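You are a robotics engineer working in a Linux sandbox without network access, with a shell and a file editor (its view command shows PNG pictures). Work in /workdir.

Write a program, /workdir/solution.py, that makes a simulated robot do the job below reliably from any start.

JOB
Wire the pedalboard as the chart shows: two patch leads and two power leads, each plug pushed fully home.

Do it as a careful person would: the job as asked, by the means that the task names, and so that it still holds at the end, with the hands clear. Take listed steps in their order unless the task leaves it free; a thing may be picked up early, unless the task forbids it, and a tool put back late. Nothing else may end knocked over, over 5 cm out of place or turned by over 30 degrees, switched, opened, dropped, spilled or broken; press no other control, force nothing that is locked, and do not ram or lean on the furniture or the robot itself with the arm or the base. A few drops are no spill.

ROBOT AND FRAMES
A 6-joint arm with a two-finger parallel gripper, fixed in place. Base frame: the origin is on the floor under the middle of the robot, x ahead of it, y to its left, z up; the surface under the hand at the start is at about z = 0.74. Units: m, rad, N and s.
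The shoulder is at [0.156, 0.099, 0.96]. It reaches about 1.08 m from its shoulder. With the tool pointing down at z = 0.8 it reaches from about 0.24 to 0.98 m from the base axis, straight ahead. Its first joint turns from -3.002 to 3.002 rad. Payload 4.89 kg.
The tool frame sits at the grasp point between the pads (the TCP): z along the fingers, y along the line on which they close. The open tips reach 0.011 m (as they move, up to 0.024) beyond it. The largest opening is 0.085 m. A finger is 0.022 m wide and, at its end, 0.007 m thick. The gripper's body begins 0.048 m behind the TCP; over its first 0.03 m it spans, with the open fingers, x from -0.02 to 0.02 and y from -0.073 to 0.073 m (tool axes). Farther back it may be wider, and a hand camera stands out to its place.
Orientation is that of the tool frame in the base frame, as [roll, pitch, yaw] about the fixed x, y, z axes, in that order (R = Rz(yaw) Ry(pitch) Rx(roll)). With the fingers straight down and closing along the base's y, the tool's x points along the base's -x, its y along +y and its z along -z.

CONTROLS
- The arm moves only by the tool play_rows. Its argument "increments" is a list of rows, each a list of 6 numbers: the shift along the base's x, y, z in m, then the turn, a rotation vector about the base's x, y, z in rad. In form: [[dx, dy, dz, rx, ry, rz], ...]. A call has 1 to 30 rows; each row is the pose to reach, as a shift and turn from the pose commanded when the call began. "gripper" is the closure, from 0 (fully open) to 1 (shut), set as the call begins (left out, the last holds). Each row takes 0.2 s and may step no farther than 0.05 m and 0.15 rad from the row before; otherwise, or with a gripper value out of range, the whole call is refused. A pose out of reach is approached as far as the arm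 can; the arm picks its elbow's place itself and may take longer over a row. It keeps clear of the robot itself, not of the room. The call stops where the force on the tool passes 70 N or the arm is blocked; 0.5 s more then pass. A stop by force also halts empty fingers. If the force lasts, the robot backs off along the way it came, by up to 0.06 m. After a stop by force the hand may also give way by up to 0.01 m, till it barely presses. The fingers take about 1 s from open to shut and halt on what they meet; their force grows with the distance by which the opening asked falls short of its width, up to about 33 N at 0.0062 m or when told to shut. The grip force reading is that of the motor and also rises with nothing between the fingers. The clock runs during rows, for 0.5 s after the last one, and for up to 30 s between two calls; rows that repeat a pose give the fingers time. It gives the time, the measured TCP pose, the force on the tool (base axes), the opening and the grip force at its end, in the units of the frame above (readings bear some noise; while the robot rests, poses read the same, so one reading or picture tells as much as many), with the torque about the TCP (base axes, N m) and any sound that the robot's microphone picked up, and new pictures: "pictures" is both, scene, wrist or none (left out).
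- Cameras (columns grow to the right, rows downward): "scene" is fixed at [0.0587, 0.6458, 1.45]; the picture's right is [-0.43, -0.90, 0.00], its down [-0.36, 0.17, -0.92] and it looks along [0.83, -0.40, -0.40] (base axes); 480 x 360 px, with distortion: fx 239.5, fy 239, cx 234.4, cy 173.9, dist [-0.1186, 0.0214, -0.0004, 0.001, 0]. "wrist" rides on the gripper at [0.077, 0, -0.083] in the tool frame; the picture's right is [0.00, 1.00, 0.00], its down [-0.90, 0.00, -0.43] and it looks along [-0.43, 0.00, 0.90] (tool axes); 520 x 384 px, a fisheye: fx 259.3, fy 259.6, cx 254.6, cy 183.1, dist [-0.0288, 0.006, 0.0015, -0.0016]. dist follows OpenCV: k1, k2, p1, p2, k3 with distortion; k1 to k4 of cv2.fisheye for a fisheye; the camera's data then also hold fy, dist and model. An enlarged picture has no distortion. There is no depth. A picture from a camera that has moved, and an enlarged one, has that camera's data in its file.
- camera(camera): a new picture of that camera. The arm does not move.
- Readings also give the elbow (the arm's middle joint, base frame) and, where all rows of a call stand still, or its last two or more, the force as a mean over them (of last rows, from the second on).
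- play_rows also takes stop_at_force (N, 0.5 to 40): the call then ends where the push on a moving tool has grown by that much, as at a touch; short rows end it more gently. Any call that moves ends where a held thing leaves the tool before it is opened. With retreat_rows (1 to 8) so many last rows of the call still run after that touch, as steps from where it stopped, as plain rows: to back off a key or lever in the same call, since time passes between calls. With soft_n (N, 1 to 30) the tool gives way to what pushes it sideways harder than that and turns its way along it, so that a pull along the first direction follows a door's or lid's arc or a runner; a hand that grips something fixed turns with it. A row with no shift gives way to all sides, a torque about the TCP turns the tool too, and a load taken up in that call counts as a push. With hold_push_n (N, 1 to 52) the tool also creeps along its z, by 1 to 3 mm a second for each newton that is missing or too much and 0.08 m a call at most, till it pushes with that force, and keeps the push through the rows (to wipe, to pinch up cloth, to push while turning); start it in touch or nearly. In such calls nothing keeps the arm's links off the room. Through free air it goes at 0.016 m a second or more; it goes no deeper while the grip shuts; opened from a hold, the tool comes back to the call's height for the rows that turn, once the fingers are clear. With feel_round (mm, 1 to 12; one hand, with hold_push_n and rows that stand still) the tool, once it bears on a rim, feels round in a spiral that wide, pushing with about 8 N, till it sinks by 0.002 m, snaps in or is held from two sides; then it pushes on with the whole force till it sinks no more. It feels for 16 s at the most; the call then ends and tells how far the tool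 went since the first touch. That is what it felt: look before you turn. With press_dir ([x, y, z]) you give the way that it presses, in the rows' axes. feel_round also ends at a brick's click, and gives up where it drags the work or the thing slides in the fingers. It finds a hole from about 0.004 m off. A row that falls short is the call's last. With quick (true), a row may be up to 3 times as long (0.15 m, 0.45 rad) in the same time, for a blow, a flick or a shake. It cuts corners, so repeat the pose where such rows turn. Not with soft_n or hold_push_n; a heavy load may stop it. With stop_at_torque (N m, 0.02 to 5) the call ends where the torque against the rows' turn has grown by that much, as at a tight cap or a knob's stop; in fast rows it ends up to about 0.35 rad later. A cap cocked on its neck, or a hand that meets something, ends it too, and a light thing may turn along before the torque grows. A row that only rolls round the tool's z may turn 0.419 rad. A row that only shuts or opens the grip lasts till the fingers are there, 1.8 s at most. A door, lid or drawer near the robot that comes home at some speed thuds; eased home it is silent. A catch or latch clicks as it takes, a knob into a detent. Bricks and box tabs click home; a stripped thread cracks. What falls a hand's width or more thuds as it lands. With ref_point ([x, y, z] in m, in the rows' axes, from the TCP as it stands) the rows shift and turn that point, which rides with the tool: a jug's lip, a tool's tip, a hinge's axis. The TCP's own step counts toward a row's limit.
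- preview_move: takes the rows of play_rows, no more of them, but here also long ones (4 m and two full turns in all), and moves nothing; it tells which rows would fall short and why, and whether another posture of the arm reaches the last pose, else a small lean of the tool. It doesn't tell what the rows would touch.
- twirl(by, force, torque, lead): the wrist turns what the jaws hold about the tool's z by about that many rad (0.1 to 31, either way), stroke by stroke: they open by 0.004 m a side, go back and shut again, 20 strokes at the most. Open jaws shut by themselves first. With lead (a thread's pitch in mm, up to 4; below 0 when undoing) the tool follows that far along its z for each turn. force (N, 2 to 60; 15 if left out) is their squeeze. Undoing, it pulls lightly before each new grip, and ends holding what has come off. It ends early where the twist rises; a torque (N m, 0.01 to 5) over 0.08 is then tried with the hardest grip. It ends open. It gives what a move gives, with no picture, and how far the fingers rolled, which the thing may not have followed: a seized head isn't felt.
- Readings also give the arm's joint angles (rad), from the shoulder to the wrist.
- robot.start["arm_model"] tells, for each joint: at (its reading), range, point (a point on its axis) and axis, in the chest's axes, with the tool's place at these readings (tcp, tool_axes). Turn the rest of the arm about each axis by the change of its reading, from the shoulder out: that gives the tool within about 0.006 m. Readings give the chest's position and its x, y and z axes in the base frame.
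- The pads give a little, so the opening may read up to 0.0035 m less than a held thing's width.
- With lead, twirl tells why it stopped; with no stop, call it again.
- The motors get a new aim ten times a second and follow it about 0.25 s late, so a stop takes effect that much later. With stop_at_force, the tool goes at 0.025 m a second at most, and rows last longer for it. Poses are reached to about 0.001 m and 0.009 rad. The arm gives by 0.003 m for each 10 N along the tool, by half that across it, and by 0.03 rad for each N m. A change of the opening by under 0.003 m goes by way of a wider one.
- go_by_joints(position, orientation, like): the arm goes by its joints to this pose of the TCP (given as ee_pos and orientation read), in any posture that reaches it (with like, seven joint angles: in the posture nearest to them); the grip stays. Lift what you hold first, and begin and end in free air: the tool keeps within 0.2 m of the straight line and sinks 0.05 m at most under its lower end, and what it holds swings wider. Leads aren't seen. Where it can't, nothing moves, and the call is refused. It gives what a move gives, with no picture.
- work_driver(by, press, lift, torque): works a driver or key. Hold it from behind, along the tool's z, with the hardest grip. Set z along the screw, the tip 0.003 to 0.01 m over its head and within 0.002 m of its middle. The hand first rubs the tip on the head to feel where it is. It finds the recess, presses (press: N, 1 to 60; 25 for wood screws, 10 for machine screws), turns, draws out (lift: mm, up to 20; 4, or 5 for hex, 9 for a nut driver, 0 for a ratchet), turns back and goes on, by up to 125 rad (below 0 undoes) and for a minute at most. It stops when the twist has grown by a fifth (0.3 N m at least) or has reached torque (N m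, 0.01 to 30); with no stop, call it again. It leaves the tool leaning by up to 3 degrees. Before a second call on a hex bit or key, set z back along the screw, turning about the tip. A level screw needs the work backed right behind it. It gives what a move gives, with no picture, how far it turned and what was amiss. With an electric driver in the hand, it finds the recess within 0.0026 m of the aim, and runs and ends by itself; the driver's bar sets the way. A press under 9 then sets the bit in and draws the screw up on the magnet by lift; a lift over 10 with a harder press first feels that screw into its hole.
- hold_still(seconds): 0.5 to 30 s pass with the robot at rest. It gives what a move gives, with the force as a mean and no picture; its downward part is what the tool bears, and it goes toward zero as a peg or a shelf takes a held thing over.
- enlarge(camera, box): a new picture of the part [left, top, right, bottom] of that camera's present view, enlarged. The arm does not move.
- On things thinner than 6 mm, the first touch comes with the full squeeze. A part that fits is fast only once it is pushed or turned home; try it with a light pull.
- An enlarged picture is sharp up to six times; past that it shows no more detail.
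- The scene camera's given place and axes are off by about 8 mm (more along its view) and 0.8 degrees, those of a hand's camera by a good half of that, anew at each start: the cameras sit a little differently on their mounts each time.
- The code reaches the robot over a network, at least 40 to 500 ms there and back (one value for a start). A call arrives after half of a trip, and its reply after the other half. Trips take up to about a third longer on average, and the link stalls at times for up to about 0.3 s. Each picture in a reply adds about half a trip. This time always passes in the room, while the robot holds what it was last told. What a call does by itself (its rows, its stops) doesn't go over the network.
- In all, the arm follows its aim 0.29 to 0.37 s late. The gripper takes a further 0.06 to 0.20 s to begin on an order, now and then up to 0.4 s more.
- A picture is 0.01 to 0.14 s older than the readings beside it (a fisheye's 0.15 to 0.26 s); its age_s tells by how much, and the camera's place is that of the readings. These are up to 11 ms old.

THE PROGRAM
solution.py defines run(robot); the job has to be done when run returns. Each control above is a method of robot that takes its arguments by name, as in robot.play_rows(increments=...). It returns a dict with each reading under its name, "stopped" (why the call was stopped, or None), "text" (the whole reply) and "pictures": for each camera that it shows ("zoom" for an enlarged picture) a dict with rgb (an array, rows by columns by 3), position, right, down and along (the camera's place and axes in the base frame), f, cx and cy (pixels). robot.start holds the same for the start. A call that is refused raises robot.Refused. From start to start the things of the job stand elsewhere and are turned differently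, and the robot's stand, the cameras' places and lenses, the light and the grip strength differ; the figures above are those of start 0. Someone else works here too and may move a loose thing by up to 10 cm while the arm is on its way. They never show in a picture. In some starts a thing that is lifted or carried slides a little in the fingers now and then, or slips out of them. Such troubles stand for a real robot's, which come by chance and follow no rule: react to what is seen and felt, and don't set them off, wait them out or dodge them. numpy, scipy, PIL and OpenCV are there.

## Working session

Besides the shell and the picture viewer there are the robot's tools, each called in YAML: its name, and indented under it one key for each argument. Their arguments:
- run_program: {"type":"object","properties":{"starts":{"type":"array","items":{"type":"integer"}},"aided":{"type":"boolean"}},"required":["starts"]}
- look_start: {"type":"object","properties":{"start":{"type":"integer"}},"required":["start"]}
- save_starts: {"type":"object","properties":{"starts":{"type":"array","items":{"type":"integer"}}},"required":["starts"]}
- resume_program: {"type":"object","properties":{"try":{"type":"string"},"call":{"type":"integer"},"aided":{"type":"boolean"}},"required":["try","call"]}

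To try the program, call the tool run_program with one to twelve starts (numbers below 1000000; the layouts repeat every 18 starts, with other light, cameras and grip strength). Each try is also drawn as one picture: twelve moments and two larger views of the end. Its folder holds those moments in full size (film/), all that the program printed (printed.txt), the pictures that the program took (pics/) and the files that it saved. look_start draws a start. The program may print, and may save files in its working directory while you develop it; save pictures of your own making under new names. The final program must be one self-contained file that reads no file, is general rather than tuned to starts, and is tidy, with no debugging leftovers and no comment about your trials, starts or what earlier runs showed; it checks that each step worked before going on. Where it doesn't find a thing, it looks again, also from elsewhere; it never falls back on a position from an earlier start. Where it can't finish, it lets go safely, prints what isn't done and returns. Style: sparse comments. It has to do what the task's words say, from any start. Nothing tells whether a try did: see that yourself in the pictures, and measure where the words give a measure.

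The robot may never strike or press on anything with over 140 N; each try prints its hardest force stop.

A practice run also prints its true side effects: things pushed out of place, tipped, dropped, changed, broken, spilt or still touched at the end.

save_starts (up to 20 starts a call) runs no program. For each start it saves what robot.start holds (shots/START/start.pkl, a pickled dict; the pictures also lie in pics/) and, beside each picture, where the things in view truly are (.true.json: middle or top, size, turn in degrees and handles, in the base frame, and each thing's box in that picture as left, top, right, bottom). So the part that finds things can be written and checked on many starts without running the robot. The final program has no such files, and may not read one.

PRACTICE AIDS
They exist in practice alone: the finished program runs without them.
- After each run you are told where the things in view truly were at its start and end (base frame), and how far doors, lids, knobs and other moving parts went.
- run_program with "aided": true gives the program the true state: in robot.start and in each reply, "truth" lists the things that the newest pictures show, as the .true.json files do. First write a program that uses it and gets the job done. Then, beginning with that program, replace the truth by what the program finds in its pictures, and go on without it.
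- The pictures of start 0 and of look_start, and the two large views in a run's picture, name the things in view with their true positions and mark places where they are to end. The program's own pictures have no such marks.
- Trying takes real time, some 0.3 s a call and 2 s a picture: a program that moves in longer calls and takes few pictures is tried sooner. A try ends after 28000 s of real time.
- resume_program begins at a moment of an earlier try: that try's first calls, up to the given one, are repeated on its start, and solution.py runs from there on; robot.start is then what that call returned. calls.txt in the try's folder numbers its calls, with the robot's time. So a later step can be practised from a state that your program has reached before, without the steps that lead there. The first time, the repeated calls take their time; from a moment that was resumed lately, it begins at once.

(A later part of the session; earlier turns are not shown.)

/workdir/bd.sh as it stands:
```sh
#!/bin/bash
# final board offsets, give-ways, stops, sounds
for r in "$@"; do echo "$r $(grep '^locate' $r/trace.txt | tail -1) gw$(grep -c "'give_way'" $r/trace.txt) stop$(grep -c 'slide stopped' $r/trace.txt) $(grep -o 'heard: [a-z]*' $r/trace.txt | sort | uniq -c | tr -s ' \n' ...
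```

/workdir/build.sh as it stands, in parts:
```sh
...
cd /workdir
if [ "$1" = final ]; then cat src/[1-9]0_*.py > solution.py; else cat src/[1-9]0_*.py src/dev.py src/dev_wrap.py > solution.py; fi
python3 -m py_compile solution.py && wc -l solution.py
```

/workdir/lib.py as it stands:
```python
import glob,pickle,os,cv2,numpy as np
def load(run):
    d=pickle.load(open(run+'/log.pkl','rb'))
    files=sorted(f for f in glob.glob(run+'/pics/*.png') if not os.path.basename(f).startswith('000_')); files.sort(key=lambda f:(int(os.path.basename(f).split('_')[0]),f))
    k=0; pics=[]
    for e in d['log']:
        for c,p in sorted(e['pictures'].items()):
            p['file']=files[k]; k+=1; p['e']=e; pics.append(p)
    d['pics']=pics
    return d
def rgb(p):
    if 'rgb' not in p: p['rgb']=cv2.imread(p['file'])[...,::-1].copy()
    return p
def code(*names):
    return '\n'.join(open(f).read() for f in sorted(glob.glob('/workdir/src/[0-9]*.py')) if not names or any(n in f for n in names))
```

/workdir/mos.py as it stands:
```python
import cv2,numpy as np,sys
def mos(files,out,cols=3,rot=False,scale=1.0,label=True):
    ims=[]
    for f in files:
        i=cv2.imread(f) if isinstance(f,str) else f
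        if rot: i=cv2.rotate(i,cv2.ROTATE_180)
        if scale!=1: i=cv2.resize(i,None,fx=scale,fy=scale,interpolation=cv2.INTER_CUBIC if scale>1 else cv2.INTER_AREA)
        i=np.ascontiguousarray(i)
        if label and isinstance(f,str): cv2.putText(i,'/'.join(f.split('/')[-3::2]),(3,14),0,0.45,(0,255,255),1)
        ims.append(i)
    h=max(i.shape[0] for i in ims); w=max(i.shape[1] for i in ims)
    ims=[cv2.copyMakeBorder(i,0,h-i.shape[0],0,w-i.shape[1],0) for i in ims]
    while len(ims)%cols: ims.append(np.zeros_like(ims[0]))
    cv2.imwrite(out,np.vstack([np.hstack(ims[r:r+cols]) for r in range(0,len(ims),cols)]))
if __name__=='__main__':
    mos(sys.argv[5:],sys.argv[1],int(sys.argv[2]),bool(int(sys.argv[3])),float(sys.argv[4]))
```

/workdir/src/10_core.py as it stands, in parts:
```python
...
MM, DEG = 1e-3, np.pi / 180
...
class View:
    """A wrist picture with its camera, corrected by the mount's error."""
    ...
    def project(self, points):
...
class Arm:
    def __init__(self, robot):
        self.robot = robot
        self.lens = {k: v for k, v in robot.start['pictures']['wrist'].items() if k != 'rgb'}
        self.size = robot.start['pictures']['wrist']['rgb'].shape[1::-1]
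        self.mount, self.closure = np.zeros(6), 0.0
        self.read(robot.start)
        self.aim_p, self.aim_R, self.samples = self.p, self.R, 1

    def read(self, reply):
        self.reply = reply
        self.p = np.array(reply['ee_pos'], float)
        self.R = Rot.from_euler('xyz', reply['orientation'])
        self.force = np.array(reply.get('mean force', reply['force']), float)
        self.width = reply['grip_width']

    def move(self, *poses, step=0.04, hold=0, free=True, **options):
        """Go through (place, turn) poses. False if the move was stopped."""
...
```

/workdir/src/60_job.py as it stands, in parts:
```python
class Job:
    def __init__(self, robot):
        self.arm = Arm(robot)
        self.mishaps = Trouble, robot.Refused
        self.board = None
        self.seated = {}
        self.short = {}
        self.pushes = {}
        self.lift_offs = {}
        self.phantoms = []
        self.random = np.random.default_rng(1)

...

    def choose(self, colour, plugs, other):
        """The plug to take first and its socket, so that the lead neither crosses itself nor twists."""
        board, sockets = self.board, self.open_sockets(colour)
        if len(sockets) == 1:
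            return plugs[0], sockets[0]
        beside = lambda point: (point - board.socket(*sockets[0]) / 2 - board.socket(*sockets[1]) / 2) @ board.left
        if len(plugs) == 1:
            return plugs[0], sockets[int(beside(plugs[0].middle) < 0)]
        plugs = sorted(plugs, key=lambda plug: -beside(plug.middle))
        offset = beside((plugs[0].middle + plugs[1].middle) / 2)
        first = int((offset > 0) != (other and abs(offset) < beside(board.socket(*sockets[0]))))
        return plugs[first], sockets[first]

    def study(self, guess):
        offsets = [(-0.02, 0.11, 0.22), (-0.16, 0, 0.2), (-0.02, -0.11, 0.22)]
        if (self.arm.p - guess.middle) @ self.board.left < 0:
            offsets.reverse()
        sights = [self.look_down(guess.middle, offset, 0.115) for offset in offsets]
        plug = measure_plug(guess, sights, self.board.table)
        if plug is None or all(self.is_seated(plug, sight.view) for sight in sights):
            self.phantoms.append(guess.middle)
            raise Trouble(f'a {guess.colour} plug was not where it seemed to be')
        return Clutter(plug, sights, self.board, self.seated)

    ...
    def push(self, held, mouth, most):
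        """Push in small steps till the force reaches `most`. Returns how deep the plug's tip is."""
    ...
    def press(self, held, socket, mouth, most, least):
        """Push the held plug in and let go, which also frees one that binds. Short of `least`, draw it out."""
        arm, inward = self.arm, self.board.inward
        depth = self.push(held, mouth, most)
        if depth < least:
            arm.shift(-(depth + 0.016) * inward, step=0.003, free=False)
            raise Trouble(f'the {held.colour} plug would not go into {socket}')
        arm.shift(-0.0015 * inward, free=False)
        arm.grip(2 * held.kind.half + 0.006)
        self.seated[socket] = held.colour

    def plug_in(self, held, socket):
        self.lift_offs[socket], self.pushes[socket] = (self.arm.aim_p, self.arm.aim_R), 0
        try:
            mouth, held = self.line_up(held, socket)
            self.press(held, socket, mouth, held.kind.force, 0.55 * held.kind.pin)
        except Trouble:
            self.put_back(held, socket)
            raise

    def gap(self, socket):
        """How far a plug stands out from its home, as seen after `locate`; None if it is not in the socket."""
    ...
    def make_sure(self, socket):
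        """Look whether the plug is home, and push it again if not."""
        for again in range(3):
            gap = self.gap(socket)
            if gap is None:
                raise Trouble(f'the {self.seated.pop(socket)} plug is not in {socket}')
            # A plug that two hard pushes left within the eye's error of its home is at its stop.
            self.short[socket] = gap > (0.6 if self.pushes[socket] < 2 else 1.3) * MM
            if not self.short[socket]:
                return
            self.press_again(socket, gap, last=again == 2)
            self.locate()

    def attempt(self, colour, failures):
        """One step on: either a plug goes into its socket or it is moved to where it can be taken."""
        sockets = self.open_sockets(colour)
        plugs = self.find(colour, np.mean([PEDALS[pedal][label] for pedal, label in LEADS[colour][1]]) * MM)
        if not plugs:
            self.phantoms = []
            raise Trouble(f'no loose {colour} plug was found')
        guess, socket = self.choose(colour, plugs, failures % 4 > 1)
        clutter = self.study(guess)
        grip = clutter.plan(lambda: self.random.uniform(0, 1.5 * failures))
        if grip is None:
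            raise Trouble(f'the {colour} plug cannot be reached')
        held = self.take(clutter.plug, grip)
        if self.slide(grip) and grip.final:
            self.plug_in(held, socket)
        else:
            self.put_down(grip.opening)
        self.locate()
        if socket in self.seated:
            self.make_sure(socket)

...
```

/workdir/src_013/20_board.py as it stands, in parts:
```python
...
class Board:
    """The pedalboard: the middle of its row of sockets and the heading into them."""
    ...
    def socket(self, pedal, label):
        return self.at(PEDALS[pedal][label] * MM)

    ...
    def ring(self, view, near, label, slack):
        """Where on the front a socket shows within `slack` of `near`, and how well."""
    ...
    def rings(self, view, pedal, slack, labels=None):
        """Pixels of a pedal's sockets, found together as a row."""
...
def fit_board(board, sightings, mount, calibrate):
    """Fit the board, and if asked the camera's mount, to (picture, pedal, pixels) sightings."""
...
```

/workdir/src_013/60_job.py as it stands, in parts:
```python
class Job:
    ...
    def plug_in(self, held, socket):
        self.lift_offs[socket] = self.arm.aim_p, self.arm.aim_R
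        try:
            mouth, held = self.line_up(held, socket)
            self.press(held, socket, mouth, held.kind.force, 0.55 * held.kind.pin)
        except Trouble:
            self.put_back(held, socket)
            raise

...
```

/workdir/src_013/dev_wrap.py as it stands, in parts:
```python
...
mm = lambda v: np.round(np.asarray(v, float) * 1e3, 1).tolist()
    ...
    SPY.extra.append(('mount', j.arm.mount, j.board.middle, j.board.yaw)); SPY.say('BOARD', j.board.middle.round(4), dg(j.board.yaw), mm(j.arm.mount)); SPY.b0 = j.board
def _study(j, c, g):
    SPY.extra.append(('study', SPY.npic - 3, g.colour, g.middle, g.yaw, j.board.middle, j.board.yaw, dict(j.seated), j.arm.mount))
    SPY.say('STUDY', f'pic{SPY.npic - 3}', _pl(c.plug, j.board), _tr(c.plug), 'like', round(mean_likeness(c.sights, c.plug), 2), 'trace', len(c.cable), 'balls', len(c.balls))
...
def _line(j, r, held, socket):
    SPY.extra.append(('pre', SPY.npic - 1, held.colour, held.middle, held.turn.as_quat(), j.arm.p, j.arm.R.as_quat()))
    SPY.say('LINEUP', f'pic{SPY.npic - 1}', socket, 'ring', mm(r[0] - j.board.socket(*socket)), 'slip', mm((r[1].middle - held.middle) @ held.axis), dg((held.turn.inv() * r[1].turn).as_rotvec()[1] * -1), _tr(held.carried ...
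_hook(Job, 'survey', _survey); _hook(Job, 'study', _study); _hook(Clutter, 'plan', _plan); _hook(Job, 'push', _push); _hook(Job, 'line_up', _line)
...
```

View /workdir/v/a.png

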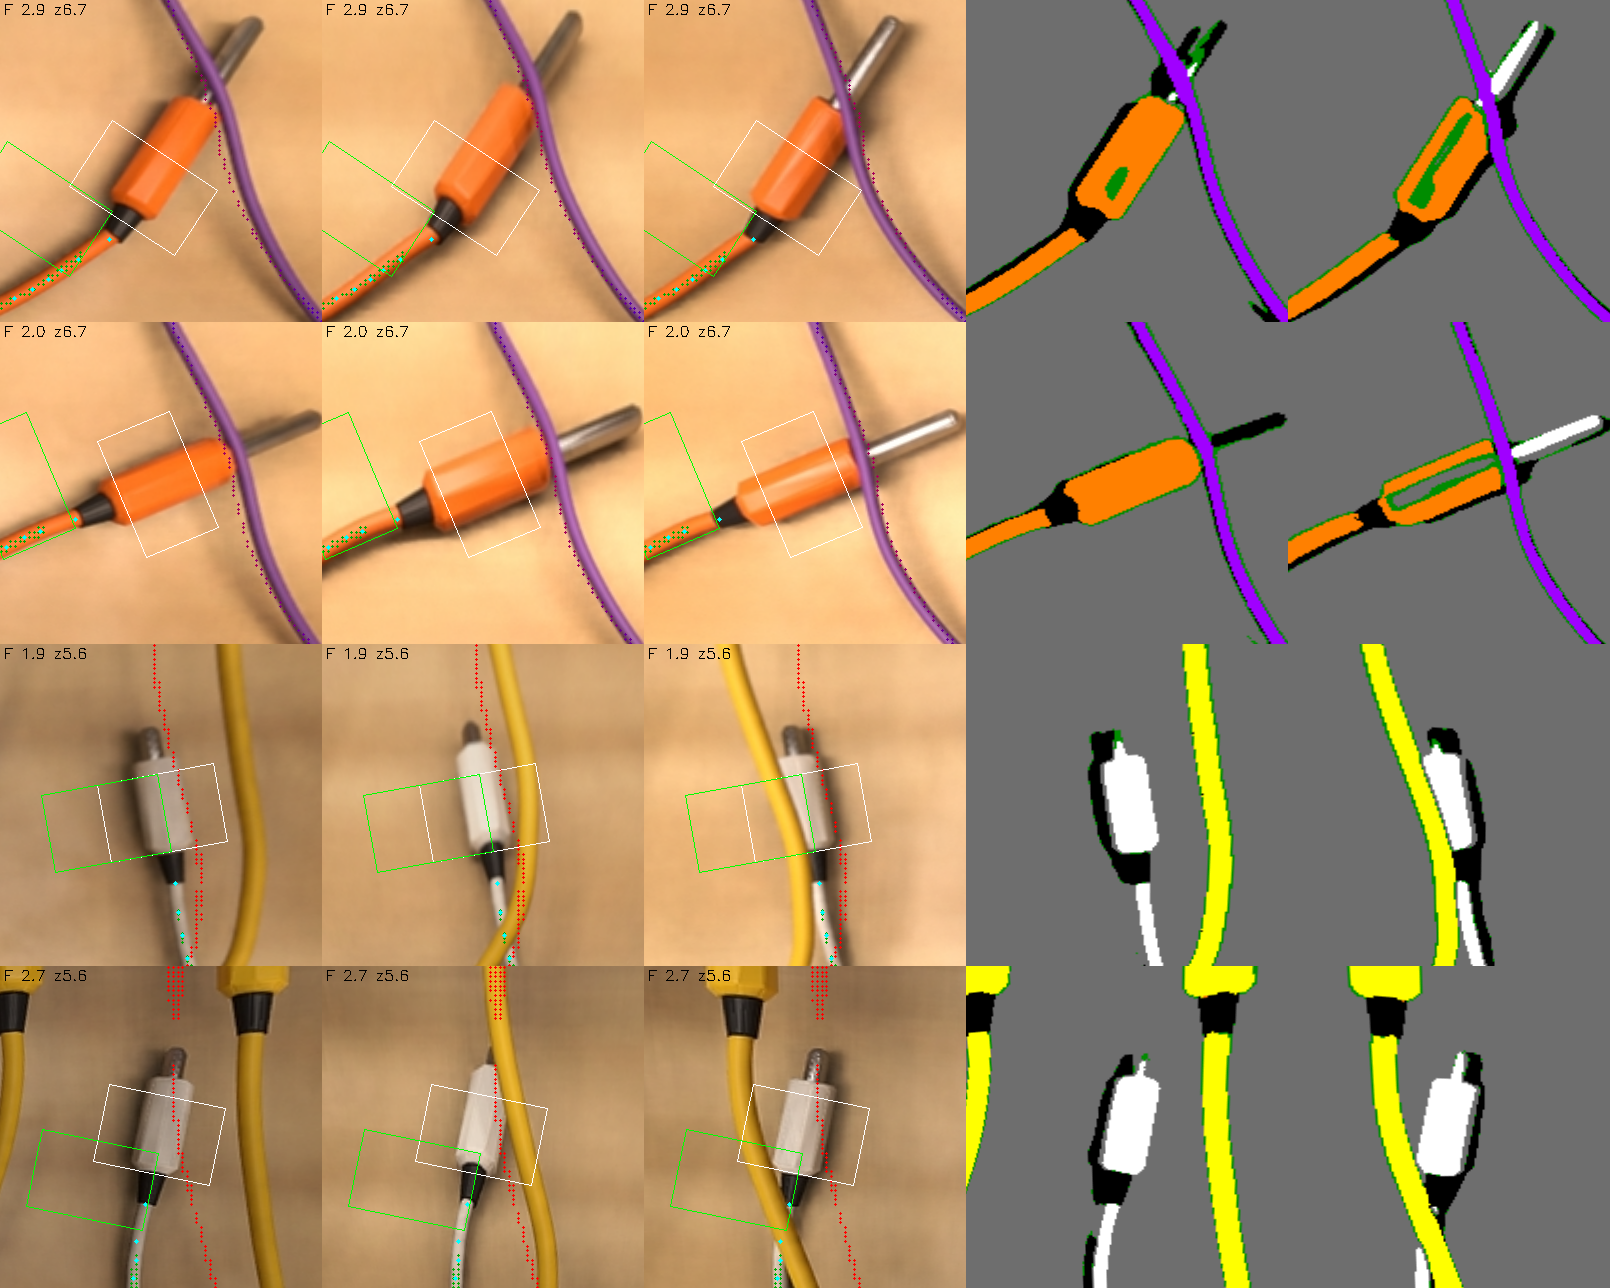

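```bash
cd /workdir; python3 - <<'E'
def sub(f, a, b):
    s=open(f).read(); assert s.count(a)==1,(f,a,s.count(a)); open(f,'w').write(s.replace(a,b))
J='src/60_job.py'; K='src/10_core.py'
sub(K,'''        self.mount, self.closure = np.zeros(6), 0.0
''','''        self.mount, self.closure, self.snaps = np.zeros(6), 0.0, 0
''')
sub(K,'''        self.width = reply['grip_width']
''','''        self.width = reply['grip_width']
        self.snaps += 'snap' in str(reply.get('heard'))
''')
sub(J,'''        self.pushes = {}
''','''        self.pushes = {}
        self.snapped = {}
''')
sub(J,'''        depth = self.push(held, mouth, most)
        if depth < least:
''','''        snaps = arm.snaps
        depth = self.push(held, mouth, most)
        self.snapped[socket] |= arm.snaps > snaps
        if depth < least and arm.snaps == snaps:
''')
sub(J,'''        self.lift_offs[socket], self.pushes[socket] = (self.arm.aim_p, self.arm.aim_R), 0
''','''        self.lift_offs[socket] = self.arm.aim_p, self.arm.aim_R
        self.pushes[socket], self.snapped[socket] = 0, False
''')
sub(J,'''        """Look whether the plug is home, and push it again if not."""''','''        """A plug is home if it has snapped in and shows no gap. Otherwise push it again."""''')
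sub(J,'''            # A plug that two hard pushes left within the eye's error of its home is at its stop.
            self.short[socket] = gap > (0.6 if self.pushes[socket] < 2 else 1.3) * MM
''','''            if self.pushes[socket] < 2:
                self.short[socket] = gap > 0.6 * MM or not self.snapped[socket]
            else:
                self.short[socket] = gap > 1.3 * MM
''')
sub(J,'''    def choose(self, colour, plugs, other):
        """The plug to take first and its socket, so that the lead neither crosses itself nor twists."""
''','''    def choose(self, colour, plugs, failures):
        """The plug to take first and its socket, so that the lead does not cross itself. Failing that, the other."""
''')
sub(J,'''        first = int((offset > 0) != (other and abs(offset) < beside(board.socket(*sockets[0]))))
''','''        other = failures % 4 > 1 and (failures > 4 or abs(offset) < beside(board.socket(*sockets[0])))
        first = int((offset > 0) != other)
''')
sub(J,'''    def study(self, guess):
        offsets = [(-0.02, 0.11, 0.22), (-0.16, 0, 0.2), (-0.02, -0.11, 0.22)]
        if (self.arm.p - guess.middle) @ self.board.left < 0:
            offsets.reverse()
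''','''    def study(self, guess, failures):
        """Look at the plug from three sides, and after failures from somewhat other ones."""
        offsets = np.array([(-0.02, 0.11, 0.22), (-0.16, 0, 0.2), (-0.02, -0.11, 0.22)])
        if failures > 1:
            offsets[:, :2] += self.random.uniform(-0.03, 0.03, (3, 2))
        if (self.arm.p - guess.middle) @ self.board.left < 0:
            offsets = offsets[::-1]
''')
sub(J,'''self.choose(colour, plugs, failures % 4 > 1)
        clutter = self.study(guess)''','''self.choose(colour, plugs, failures)
        clutter = self.study(guess, failures)''')
sub('src/dev_wrap.py','def _study(j, c, g):','def _study(j, c, g, f):')
sub('src/dev_wrap.py',"'slip', mm((r[1].middle - held.middle) @ held.axis),","'slip', mm(held.turn.inv().apply(r[1].middle - held.middle)[::2]),")
E
./build.sh dev; sleep 420; wc -l v/before.txt v/after.txt; pgrep -fa sa.py | cut -c1-40
```

```text
1299 solution.py
0 v/before.txt
0 v/after.txt
0 total
```

run_program:
  starts: [41,59,38,24,26,27,28,29,31,32]
  aided: true

```text
start 41: the program ran to its end; ended at 627 s after 353 calls; force stops 0; side effects: none; picture: runs/016_start41/film.png
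truly, at the start (base frame, m): yellow patch lead middle [0.66, 0.119, 0.743]; yellow patch plug middle [0.754, 0.181, 0.747], turned -77.0 degrees; yellow patch plug middle [0.772, 0.103, 0.747], turned -77.0 degrees; white power lead middle [0.74, 0.074, 0.742]; white power plug middle [0.846, 0.117, 0.746], turned -122.0 degrees; white power plug middle [0.803, 0.049, 0.746], turned -122.0 degrees; orange patch lead middle [0.702, -0.184, 0.745]; orange patch plug middle [0.79, -0.116, 0.747], turned -73.0 degrees; orange patch plug middle [0.815, -0.192, 0.747], turned -74.0 degrees; purple power lead middle [0.715, -0.278, 0.743]; purple power plug middle [0.821, -0.263, 0.746], turned -104.0 degrees; purple power plug middle [0.801, -0.34, 0.746], turned -104.0 degrees
truly, at the end (base frame, m): yellow patch lead middle [0.81, 0.016, 0.767]; yellow patch plug middle [0.907, 0.069, 0.781], turned -91.0 degrees; yellow patch plug middle [0.906, 0.013, 0.781], turned -91.0 degrees; white power lead middle [0.811, -0.033, 0.77]; white power plug middle [0.899, -0.017, 0.781], turned -92.0 degrees; white power plug middle [0.897, -0.112, 0.781], turned -92.0 degrees; orange patch lead middle [0.807, -0.13, 0.765]; orange patch plug middle [0.905, -0.049, 0.781], turned -91.0 degrees; orange patch plug middle [0.902, -0.216, 0.781], turned -92.0 degrees; purple power lead middle [0.8, -0.196, 0.763]; purple power plug middle [0.897, -0.153, 0.781], turned -91.0 degrees; purple power plug middle [0.895, -0.247, 0.781], turned -91.0 degrees
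All eight plugs are home.
yT y y o o w w p p

start 59: the program ran to its end; ended at 605 s after 346 calls; force stops 0; side effects: none; picture: runs/016_start59/film.png
truly, at the start (base frame, m): yellow patch lead middle [0.66, 0.119, 0.743]; yellow patch plug middle [0.754, 0.181, 0.747], turned -77.0 degrees; yellow patch plug middle [0.772, 0.103, 0.747], turned -77.0 degrees; white power lead middle [0.74, 0.074, 0.742]; white power plug middle [0.846, 0.117, 0.746], turned -122.0 degrees; white power plug middle [0.803, 0.049, 0.746], turned -122.0 degrees; orange patch lead middle [0.702, -0.184, 0.745]; orange patch plug middle [0.79, -0.116, 0.747], turned -73.0 degrees; orange patch plug middle [0.815, -0.191, 0.747], turned -74.0 degrees; purple power lead middle [0.715, -0.278, 0.743]; purple power plug middle [0.821, -0.263, 0.746], turned -104.0 degrees; purple power plug middle [0.801, -0.34, 0.746], turned -104.0 degrees
truly, at the end (base frame, m): yellow patch lead middle [0.81, 0.016, 0.767]; yellow patch plug middle [0.907, 0.069, 0.781], turned -91.0 degrees; yellow patch plug middle [0.906, 0.013, 0.781], turned -91.0 degrees; white power lead middle [0.811, -0.034, 0.77]; white power plug middle [0.899, -0.017, 0.782], turned -92.0 degrees; white power plug middle [0.897, -0.112, 0.781], turned -92.0 degrees; orange patch lead middle [0.807, -0.13, 0.764]; orange patch plug middle [0.905, -0.049, 0.781], turned -91.0 degrees; orange patch plug middle [0.902, -0.216, 0.781], turned -92.0 degrees; purple power lead middle [0.8, -0.196, 0.763]; purple power plug middle [0.897, -0.152, 0.781], turned -91.0 degrees; purple power plug middle [0.895, -0.247, 0.781], turned -91.0 degrees
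All eight plugs are home.
yT y y o o w w p p

start 38: the program ran to its end; ended at 650 s after 380 calls; force stops 0; side effects: none; picture: runs/016_start38/film.png
truly, at the start (base frame, m): yellow patch lead middle [0.654, 0.13, 0.743]; yellow patch plug middle [0.755, 0.18, 0.747], turned -85.0 degrees; yellow patch plug middle [0.762, 0.1, 0.747], turned -85.0 degrees; white power lead middle [0.757, 0.047, 0.743]; white power plug middle [0.861, 0.085, 0.746], turned -98.0 degrees; white power plug middle [0.849, 0.006, 0.746], turned -98.0 degrees; orange patch lead middle [0.736, -0.12, 0.744]; orange patch plug middle [0.837, -0.071, 0.747], turned -85.0 degrees; orange patch plug middle [0.844, -0.15, 0.747], turned -85.0 degrees; purple power lead middle [0.727, -0.362, 0.743]; purple power plug middle [0.801, -0.285, 0.746], turned -66.0 degrees; purple power plug middle [0.833, -0.358, 0.746], turned -66.0 degrees
truly, at the end (base frame, m): yellow patch lead middle [0.803, 0.019, 0.763]; yellow patch plug middle [0.902, 0.061, 0.781], turned -87.0 degrees; yellow patch plug middle [0.904, 0.005, 0.781], turned -87.0 degrees; white power lead middle [0.805, -0.084, 0.765]; white power plug middle [0.899, -0.027, 0.781], turned -87.0 degrees; white power plug middle [0.904, -0.122, 0.781], turned -87.0 degrees; orange patch lead middle [0.814, -0.146, 0.766]; orange patch plug middle [0.907, -0.058, 0.781], turned -87.0 degrees; orange patch plug middle [0.915, -0.225, 0.781], turned -88.0 degrees; purple power lead middle [0.812, -0.213, 0.765]; purple power plug middle [0.905, -0.162, 0.781], turned -87.0 degrees; purple power plug middle [0.91, -0.257, 0.781], turned -87.0 degrees
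All eight plugs are home.
yT y y o o we wT we p p

start 24: the program ran to its end; ended at 712 s after 402 calls; force stops 0; side effects: none; picture: runs/016_start24/film.png
truly, at the start (base frame, m): yellow patch lead middle [0.618, 0.262, 0.744]; yellow patch plug middle [0.731, 0.257, 0.747], turned -113.0 degrees; yellow patch plug middle [0.699, 0.184, 0.747], turned -113.0 degrees; white power lead middle [0.66, 0.023, 0.743]; white power plug middle [0.759, 0.063, 0.746], turned -90.0 degrees; white power plug middle [0.759, -0.017, 0.746], turned -90.0 degrees; orange patch lead middle [0.607, -0.019, 0.745]; orange patch plug middle [0.711, 0.022, 0.747], turned -89.0 degrees; orange patch plug middle [0.712, -0.058, 0.747], turned -89.0 degrees; purple power lead middle [0.577, -0.186, 0.743]; purple power plug middle [0.669, -0.131, 0.746], turned -82.0 degrees; purple power plug middle [0.68, -0.21, 0.746], turned -82.0 degrees
truly, at the end (base frame, m): yellow patch lead middle [0.715, 0.057, 0.769]; yellow patch plug middle [0.82, 0.085, 0.781], turned -93.0 degrees; yellow patch plug middle [0.817, 0.029, 0.781], turned -93.0 degrees; white power lead middle [0.712, -0.036, 0.767]; white power plug middle [0.809, -0.002, 0.781], turned -93.0 degrees; white power plug middle [0.804, -0.097, 0.781], turned -93.0 degrees; orange patch lead middle [0.712, -0.114, 0.766]; orange patch plug middle [0.814, -0.033, 0.781], turned -92.0 degrees; orange patch plug middle [0.805, -0.201, 0.781], turned -93.0 degrees; purple power lead middle [0.703, -0.18, 0.766]; purple power plug middle [0.802, -0.137, 0.781], turned -93.0 degrees; purple power plug middle [0.797, -0.232, 0.781], turned -93.0 degrees; pedalboard middle [0.888, -0.062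, 0.781], turned -93.0 degrees
All eight plugs are home.
y y o oTe os we wTe ws p pT p

start 26: the program ran to its end; ended at 751 s after 460 calls; force stops 0; side effects: none; picture: runs/016_start26/film.png
truly, at the start (base frame, m): yellow patch lead middle [0.572, 0.284, 0.745]; yellow patch plug middle [0.66, 0.353, 0.747], turned -73.0 degrees; yellow patch plug middle [0.684, 0.277, 0.747], turned -73.0 degrees; white power lead middle [0.631, 0.221, 0.743]; white power plug middle [0.737, 0.227, 0.746], turned -110.0 degrees; white power plug middle [0.712, 0.151, 0.746], turned -109.0 degrees; orange patch lead middle [0.604, 0.076, 0.744]; orange patch plug middle [0.716, 0.082, 0.747], turned -108.0 degrees; orange patch plug middle [0.692, 0.005, 0.747], turned -108.0 degrees; purple power lead middle [0.647, -0.086, 0.743]; purple power plug middle [0.744, -0.042, 0.746], turned -88.0 degrees; purple power plug middle [0.747, -0.122, 0.746], turned -88.0 degrees
truly, at the end (base frame, m): yellow patch lead middle [0.688, 0.2, 0.77]; yellow patch plug middle [0.79, 0.236, 0.781], turned -88.0 degrees; yellow patch plug middle [0.792, 0.18, 0.781], turned -88.0 degrees; white power lead middle [0.693, 0.109, 0.767]; white power plug middle [0.787, 0.149, 0.781], turned -88.0 degrees; white power plug middle [0.79, 0.054, 0.781], turned -88.0 degrees; orange patch lead middle [0.702, 0.03, 0.765]; orange patch plug middle [0.794, 0.118, 0.781], turned -88.0 degrees; orange patch plug middle [0.8, -0.05, 0.781], turned -88.0 degrees; purple power lead middle [0.698, -0.035, 0.761]; purple power plug middle [0.792, 0.014, 0.781], turned -88.0 degrees; purple power plug middle [0.795, -0.081, 0.781], turned -88.0 degrees; pedalboard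 middle [0.871, 0.096, 0.781], turned -88.0 degrees
Trying again: the pedalboard was lost from sight
All eight plugs are home.
y y o o we wT w pe p

start 27: the program ran to its end; ended at 565 s after 326 calls; force stops 0; side effects: none; picture: runs/016_start27/film.png
truly, at the start (base frame, m): yellow patch lead middle [0.692, 0.215, 0.745]; yellow patch plug middle [0.8, 0.247, 0.747], turned -94.0 degrees; yellow patch plug middle [0.794, 0.167, 0.747], turned -95.0 degrees; white power lead middle [0.739, 0.173, 0.743]; white power plug middle [0.839, 0.21, 0.746], turned -92.0 degrees; white power plug middle [0.836, 0.13, 0.746], turned -92.0 degrees; orange patch lead middle [0.719, 0.048, 0.744]; orange patch plug middle [0.83, 0.035, 0.747], turned -117.0 degrees; orange patch plug middle [0.794, -0.036, 0.747], turned -117.0 degrees; purple power lead middle [0.709, -0.11, 0.743]; purple power plug middle [0.816, -0.109, 0.746], turned -112.0 degrees; purple power plug middle [0.786, -0.183, 0.746], turned -112.0 degrees
truly, at the end (base frame, m): yellow patch lead middle [0.797, 0.216, 0.766]; yellow patch plug middle [0.896, 0.259, 0.781], turned -87.0 degrees; yellow patch plug middle [0.899, 0.203, 0.781], turned -87.0 degrees; white power lead middle [0.802, 0.123, 0.762]; white power plug middle [0.894, 0.172, 0.781], turned -88.0 degrees; white power plug middle [0.899, 0.077, 0.781], turned -87.0 degrees; orange patch lead middle [0.809, 0.053, 0.767]; orange patch plug middle [0.902, 0.141, 0.781], turned -87.0 degrees; orange patch plug middle [0.91, -0.027, 0.781], turned -88.0 degrees; purple power lead middle [0.807, -0.014, 0.765]; purple power plug middle [0.901, 0.037, 0.781], turned -87.0 degrees; purple power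 plug middle [0.905, -0.058, 0.781], turned -87.0 degrees
All eight plugs are home.
y ys o o we we p p

start 28: the program ran to its end; ended at 693 s after 325 calls; force stops 0; side effects: none; picture: runs/016_start28/film.png
truly, at the start (base frame, m): yellow patch lead middle [0.627, 0.183, 0.744]; yellow patch plug middle [0.716, 0.252, 0.747], turned -73.0 degrees; yellow patch plug middle [0.739, 0.175, 0.747], turned -73.0 degrees; white power lead middle [0.615, 0.038, 0.743]; white power plug middle [0.697, 0.105, 0.746], turned -73.0 degrees; orange patch lead middle [0.606, -0.087, 0.744]; orange patch plug middle [0.716, -0.064, 0.747], turned -99.0 degrees; orange patch plug middle [0.704, -0.143, 0.747], turned -99.0 degrees; purple power lead middle [0.568, -0.24, 0.743]; purple power plug middle [0.672, -0.221, 0.746], turned -102.0 degrees; purple power plug middle [0.656, -0.299, 0.746], turned -102.0 degrees
truly, at the end (base frame, m): yellow patch lead middle [0.701, 0.062, 0.77]; yellow patch plug middle [0.804, 0.097, 0.781], turned -89.0 degrees; yellow patch plug middle [0.805, 0.041, 0.781], turned -89.0 degrees; white power lead middle [0.704, -0.031, 0.767]; white power plug middle [0.799, 0.01, 0.781], turned -89.0 degrees; white power plug middle [0.801, -0.085, 0.781], turned -89.0 degrees; orange patch lead middle [0.71, -0.107, 0.767]; orange patch plug middle [0.806, -0.021, 0.781], turned -88.0 degrees; orange patch plug middle [0.809, -0.189, 0.781], turned -89.0 degrees; purple power lead middle [0.706, -0.173, 0.766]; purple power plug middle [0.802, -0.125, 0.781], turned -89.0 degrees; purple power plug middle [0.804, -0.22, 0.781], turned -89.0 degrees; pedalboard middle [0.882, -0.044, 0.781], turned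 -89.0 degrees
All eight plugs are home.
y y o o we wes p p

start 29: the program ran to its end; ended at 649 s after 326 calls; force stops 0; side effects: none; picture: runs/016_start29/film.png
truly, at the start (base frame, m): yellow patch lead middle [0.632, 0.313, 0.744]; yellow patch plug middle [0.742, 0.333, 0.747], turned -100.0 degrees; yellow patch plug middle [0.728, 0.255, 0.747], turned -100.0 degrees; white power lead middle [0.682, 0.14, 0.743]; white power plug middle [0.776, 0.189, 0.746], turned -85.0 degrees; white power plug middle [0.783, 0.109, 0.746], turned -85.0 degrees; orange patch lead middle [0.631, 0.001, 0.744]; orange patch plug middle [0.736, 0.04, 0.747], turned -91.0 degrees; orange patch plug middle [0.735, -0.04, 0.747], turned -91.0 degrees; purple power lead middle [0.672, -0.179, 0.743]; purple power plug middle [0.744, -0.101, 0.746], turned -65.0 degrees
truly, at the end (base frame, m): yellow patch lead middle [0.75, 0.208, 0.767]; yellow patch plug middle [0.853, 0.242, 0.781], turned -91.0 degrees; yellow patch plug middle [0.852, 0.186, 0.781], turned -91.0 degrees; white power lead middle [0.749, 0.116, 0.762]; white power plug middle [0.845, 0.155, 0.781], turned -91.0 degrees; white power plug middle [0.843, 0.06, 0.781], turned -91.0 degrees; orange patch lead middle [0.751, 0.042, 0.768]; orange patch plug middle [0.851, 0.124, 0.781], turned -91.0 degrees; orange patch plug middle [0.847, -0.044, 0.781], turned -92.0 degrees; purple power lead middle [0.745, -0.024, 0.766]; purple power plug middle [0.842, 0.02, 0.781], turned -91.0 degrees; purple power plug middle [0.841, -0.075, 0.781], turned -91.0 degrees; pedalboard middle [0.926, 0.097, 0.781], turned -91.0 degrees
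All eight plugs are home.
y y o o we we p p

start 31: the program ran to its end; ended at 698 s after 334 calls; force stops 0; side effects: none; picture: runs/016_start31/film.png
truly, at the start (base frame, m): yellow patch lead middle [0.584, 0.274, 0.744]; yellow patch plug middle [0.652, 0.363, 0.747], turned -58.0 degrees; yellow patch plug middle [0.694, 0.295, 0.747], turned -58.0 degrees; white power lead middle [0.629, 0.142, 0.743]; white power plug middle [0.698, 0.223, 0.746], turned -63.0 degrees; white power plug middle [0.735, 0.152, 0.746], turned -63.0 degrees; orange patch lead middle [0.589, 0.08, 0.745]; orange patch plug middle [0.703, 0.075, 0.747], turned -112.0 degrees; orange patch plug middle [0.67, 0.002, 0.747], turned -114.0 degrees; purple power lead middle [0.712, -0.25, 0.743]; purple power plug middle [0.766, -0.158, 0.746], turned -53.0 degrees; purple power plug middle [0.814, -0.222, 0.746], turned -53.0 degrees; pedalboard middle [0.884, 0.137, 0.781], turned -92.0 degrees
truly, at the end (base frame, m): yellow patch lead middle [0.709, 0.254, 0.768]; yellow patch plug middle [0.814, 0.283, 0.781], turned -92.0 degrees; yellow patch plug middle [0.812, 0.226, 0.781], turned -92.0 degrees; white power lead middle [0.709, 0.162, 0.763]; white power plug middle [0.804, 0.196, 0.781], turned -92.0 degrees; white power plug middle [0.801, 0.101, 0.781], turned -92.0 degrees; orange patch lead middle [0.709, 0.084, 0.768]; orange patch plug middle [0.809, 0.164, 0.781], turned -91.0 degrees; orange patch plug middle [0.803, -0.003, 0.781], turned -93.0 degrees; purple power lead middle [0.701, 0.018, 0.766]; purple power plug middle [0.8, 0.061, 0.781], turned -92.0 degrees; purple power plug middle [0.796, -0.034, 0.781], turned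 -92.0 degrees; pedalboard middle [0.884, 0.137, 0.781], turned -92.0 degrees
All eight plugs are home.
y y o o we we p p

start 32: the program ran to its end; ended at 542 s after 323 calls; force stops 0; side effects: none; picture: runs/016_start32/film.png
truly, at the start (base frame, m): yellow patch lead middle [0.62, 0.327, 0.744]; yellow patch plug middle [0.732, 0.326, 0.747], turned -112.0 degrees; yellow patch plug middle [0.703, 0.251, 0.747], turned -112.0 degrees; white power lead middle [0.677, 0.182, 0.743]; white power plug middle [0.783, 0.17, 0.746], turned -118.0 degrees; white power plug middle [0.745, 0.1, 0.746], turned -118.0 degrees; orange patch lead middle [0.673, 0.03, 0.744]; orange patch plug middle [0.784, 0.049, 0.747], turned -101.0 degrees; orange patch plug middle [0.768, -0.03, 0.747], turned -101.0 degrees; purple power lead middle [0.654, -0.199, 0.743]; purple power plug middle [0.711, -0.109, 0.746], turned -54.0 degrees; purple power plug middle [0.757, -0.174, 0.746], turned -54.0 degrees; pedalboard middle [0.923, 0.018, 0.781], turned -93.0 degrees
truly, at the end (base frame, m): yellow patch lead middle [0.75, 0.138, 0.77]; yellow patch plug middle [0.856, 0.165, 0.781], turned -93.0 degrees; yellow patch plug middle [0.852, 0.109, 0.781], turned -93.0 degrees; white power lead middle [0.747, 0.045, 0.767]; white power plug middle [0.844, 0.079, 0.781], turned -94.0 degrees; white power plug middle [0.839, -0.016, 0.781], turned -93.0 degrees; orange patch lead middle [0.747, -0.031, 0.766]; orange patch plug middle [0.849, 0.047, 0.781], turned -93.0 degrees; orange patch plug middle [0.839, -0.12, 0.781], turned -94.0 degrees; purple power lead middle [0.738, -0.096, 0.765]; purple power plug middle [0.837, -0.056,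 0.781], turned -93.0 degrees; purple power plug middle [0.831, -0.151, 0.781], turned -94.0 degrees; pedalboard middle [0.923, 0.018, 0.781], turned -93.0 degrees
All eight plugs are home.
y y o o we wes p p
```

```bash
cd /workdir; cp -r runs/016_* keep/; ./bd.sh keep/016_*; python3 - <<'E'
a=[l.split() for l in open('v/before.txt')]; b=[l.split() for l in open('v/after.txt')]
print(len(a),len(b))
for x,y in zip(a,b):
    d=[(p,q) for p,q in zip(x,y) if p!=q]
    if d: print(x[0],d)
E
grep -n -B32 -A22 'lost from sight' keep/016_start26/trace.txt | grep -v enlarge | cut -c1-140 | head -60
```

```text
keep/016_start24 locate [-0.4, 0.2, 0.0] 0.0 gw0 stop0  8 heard: snap  gaps -0.1 -0.1 -0.2 0.1 0.0 -0.1 -0.1 -0.3 
keep/016_start26 locate [-0.1, -0.5, -0.3] 0.1 gw1 stop0  8 heard: snap  gaps -0.3 -0.1 -0.2 -0.3 0.0 -0.6 0.2 -0.3 
keep/016_start27 locate [-0.6, -0.0, 0.0] 0.0 gw0 stop0  8 heard: snap  gaps -0.1 -0.1 -0.1 -0.3 -0.3 -0.5 -0.2 -0.3 
keep/016_start28 locate [-0.2, 0.1, 0.0] 0.1 gw0 stop0  8 heard: snap  gaps -0.1 -0.1 -0.2 -0.1 0.0 -0.2 0.1 -0.5 
keep/016_start29 locate [-0.4, -0.1, 0.0] 0.0 gw0 stop0  8 heard: snap  gaps 0.0 -0.2 -0.2 -0.3 0.0 -0.1 -0.1 -0.4 
keep/016_start31 locate [-0.5, 0.0, 0.0] 0.0 gw0 stop0  8 heard: snap  gaps -0.3 -0.3 -0.2 -0.3 0.0 -0.2 -0.1 -0.5 
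keep/016_start32 locate [-0.4, -0.3, 0.0] 0.0 gw0 stop0  8 heard: snap  gaps -0.1 -0.1 -0.2 -0.1 -0.1 -0.1 -0.1 -0.4 
keep/016_start38 locate [-0.8, -0.6, 0.0] 0.0 gw0 stop0  8 heard: snap  gaps -0.2 -0.2 -0.3 -0.3 0.0 -0.5 -0.4 -0.6 
keep/016_start41 locate [-0.7, 0.1, 0.0] 0.0 gw0 stop0  8 heard: snap  gaps -0.2 -0.3 -0.2 -0.4 -0.3 -0.6 -0.1 -0.5 
keep/016_start59 locate [-0.4, -0.2, 0.0] 0.1 gw0 stop0  8 heard: snap  gaps -0.2 -0.2 -0.2 -0.2 -0.1 -0.7 0.0 -0.2 
21 21
015_start23 [('9y:F8', '9y:T11'), ('46w:F9', '46w:F13')]
015_start25 [('76p:T16', '76p:T17')]
307-  #262 play13 ['slide', 'g'] {'stop_at_force': 3.5} t455.6 p[0.6535, 0.1859, 0.7707] F[0.0, 0.5, 0.3] w0.0025  
308-  #263 hold0 ['put_down', 'g'] {'seconds': 0.5} t456.8 p[0.6526, 0.1862, 0.7705] F[0.43, 0.02, -0.1] w0.0025  
309-  #264 play2 ['put_down', 'g'] {'stop_at_force': 3} t457.9 p[0.6529, 0.1864, 0.7642] F[1.1, 0.8, 0.8] w0.0025  
310-  #265 play3 ['grip', 'put_down'] {'gripper': 0.8588235294117648} t459.5 p[0.6531, 0.1864, 0.7643] F[0.17, 0.1, 0.16] w0.0121  
311-  #266 play4 ['shift', 'rise'] {'stop_at_force': 3} t462.2 p[0.6524, 0.1863, 0.7985] F[0.07, -0.15, -0.15] w0.0121  
312-  #267 play4 ['shift', 'rise'] {'stop_at_force': 3} t464.9 p[0.6524, 0.1869, 0.8331] F[1.69, 0.21, -0.57] w0.0121  
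313-  #268 play5 ['shift', 'give_way'] {'stop_at_force': 6} t466.6 p[0.6581, 0.188, 0.8328] F[-0.11, -0.07, -0.23] w0.0121  
314-  #269 play4 ['shift', 'rise'] {'stop_at_force': 3} t469.2 p[0.6585, 0.188, 0.8645] F[0.07, -0.33, 0.37] w0.0121  
315-  #270 play6 ['travel', 'locate']  t471.2 p[0.7054, 0.0884, 0.9605] F[0.5, -0.7, -0.6] w0.0121  
316-  #271 hold0 ['locate', 'g'] {'seconds': 0.5} t472.3 p[0.7054, 0.0887, 0.9601] F[0.07, 0.16, 0.19] w0.0121  
319-  #274 play6 ['travel', 'spot']  t475.5 p[0.6802, -0.0009, 1.0603] F[-0.24, -0.3, 0.28] w0.0121  
320-  #275 camera pic81 ['spot', 'locate']
321-  #276 play4 ['travel', 'locate']  t477.3 p[0.7114, 0.0862, 0.9608] F[0.4, 0.6, 0.5] w0.0121  
322-  #277 hold0 ['locate', 'g'] {'seconds': 0.5} t478.4 p[0.7115, 0.0857, 0.9608] F[0.42, -0.07, -0.04] w0.0121  
325-  #280 play6 ['travel', 'spot']  t482.7 p[0.6802, -0.0015, 1.0602] F[-0.15, -0.02, 0.49] w0.0121  
326-  #281 camera pic84 ['spot', 'locate']
327-  #282 play4 ['travel', 'locate']  t484.7 p[0.7278, 0.0874, 0.9764] F[0.4, 0.1, 1.0] w0.0121  
328-  #283 hold0 ['locate', 'g'] {'seconds': 0.5} t485.9 p[0.7277, 0.087, 0.9766] F[0.02, -0.18, -0.08] w0.0121  
331-  #286 play6 ['travel', 'spot']  t490.4 p[0.6819, -0.0003, 1.0597] F[-0.59, -0.15, 0.46] w0.0121  
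332-  #287 camera pic87 ['spot', 'locate']
333-  #288 play4 ['travel', 'locate']  t492.2 p[0.6949, 0.0841, 0.9415] F[-0.2, 0.6, 0.4] w0.0121  
334-  #289 hold0 ['locate', 'g'] {'seconds': 0.5} t493.4 p[0.6948, 0.0837, 0.9417] F[-0.02, -0.12, 0.07] w0.0121  
337-  #292 play6 ['travel', 'spot']  t497.8 p[0.6792, -0.0003, 1.0596] F[-0.38, -0.49, 0.04] w0.0121  
338-  #293 camera pic90 ['spot', 'locate']
339:!! TROUBLE locate the pedalboard was lost from sight #293
340-  #294 play4 ['travel', 'locate']  t499.6 p[0.7057, 0.089, 0.9602] F[0.4, 0.5, -0.9] w0.0121  
341-  #295 hold0 ['locate', 'g'] {'seconds': 0.5} t500.7 p[0.7055, 0.0885, 0.9603] F[-0.16, 0.19, -0.1] w0.0121  
344-  #298 play6 ['travel', 'spot']  t504.0 p[0.6812, 0.0009, 1.0591] F[-0.76, -0.32, 0.05] w0.0121  
345-  #299 camera pic93 ['spot', 'locate']
346-  #300 play4 ['travel', 'locate']  t505.8 p[0.7095, 0.0843, 0.9593] F[0.4, -1.0, 0.2] w0.0121  
347-  #301 hold0 ['locate', 'g'] {'seconds': 0.5} t506.9 p[0.7095, 0.084, 0.9596] F[-0.26, 0.11, 0.15] w0.0121  
350-  #304 play6 ['travel', 'spot']  t511.8 p[0.6787, -0.0001, 1.0597] F[-0.18, -0.14, 0.01] w0.0121  
351-  #305 camera pic96 ['spot', 'locate']
352-  #306 play4 ['travel', 'locate']  t513.6 p[0.7278, 0.0875, 0.9774] F[-0.2, -0.5, 0.6] w0.0121  
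353-  #307 hold0 ['locate', 'g'] {'seconds': 0.5} t514.8 p[0.7276, 0.0871, 0.9773] F[-0.14, -0.24, 0.01] w0.0121  
356-  #310 play6 ['travel', 'spot']  t519.3 p[0.6798, 0.0006, 1.0588] F[-0.33, -0.68, 0.16] w0.0121  
357-  #311 camera pic99 ['spot', 'locate']
358-  #312 play4 ['travel', 'locate']  t521.1 p[0.6924, 0.0851, 0.9419] F[0.5, -0.2, 0.3] w0.0121  
359-  #313 hold0 ['locate', 'g'] {'seconds': 0.5} t522.3 p[0.6925, 0.0847, 0.9421] F[-0.33, -0.19, 0.17] w0.0121  
```

```bash
cd /workdir; cat > l1.py <<'E'
from tl import *
d=load('keep/016_start26'); m=[e for e in d['extra'] if e[0]=='mount'][0]; B=Board(m[2],m[3]); ims=[]
for i in (79,82,85,88):
    S=[]
    for k,(ped,labels) in enumerate((('fuzz',['IN']),('delay',['9V','OUT']))):
        p=rgb(d['pics'][i+k]); v=View(p,m[1]); px=B.rings(v,ped,0.008 if i==79 else 0.03,labels); im=p['rgb'][...,::-1].copy()
        for l,q in px.items():
            cv2.circle(im,tuple(np.rint(q).astype(int).tolist()),3,(0,255,255),-1); print(i+k,ped,l,(q-v.project(B.socket(ped,l))).round(1),B.ring(v,B.socket(ped,l),l,.003)[1].round(2))
        ims.append(im); S.append((p,ped,px))
    print('miss',fit_board(B,S,m[1],False)[2]*1e3)
mos(ims,'v/a.png',4,rot=True,scale=.7)
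E
python3 l1.py
```

```text
79 fuzz IN [2.7 0.5] 0.97
80 delay 9V [-4.4 -0.2] 0.88
80 delay OUT [-4.7 -0.1] 0.97
miss 0.8349133246376821
82 fuzz IN [1.5 0.3] 0.98
83 delay 9V [-2.2  0.2] 0.9
83 delay OUT [-2.   0.2] 0.98
miss 0.6165301698178937
85 fuzz IN [1.6 0. ] 0.97
86 delay 9V [-2.3 -0.5] 0.92
86 delay OUT [-2.3 -0.6] 0.98
miss 0.5738408906524367
88 fuzz IN [ 2.  -0.2] 0.98
89 delay 9V [-2.5 -0.4] 0.92
89 delay OUT [-2.4 -0.5] 0.98
miss 0.47770644655002764
```

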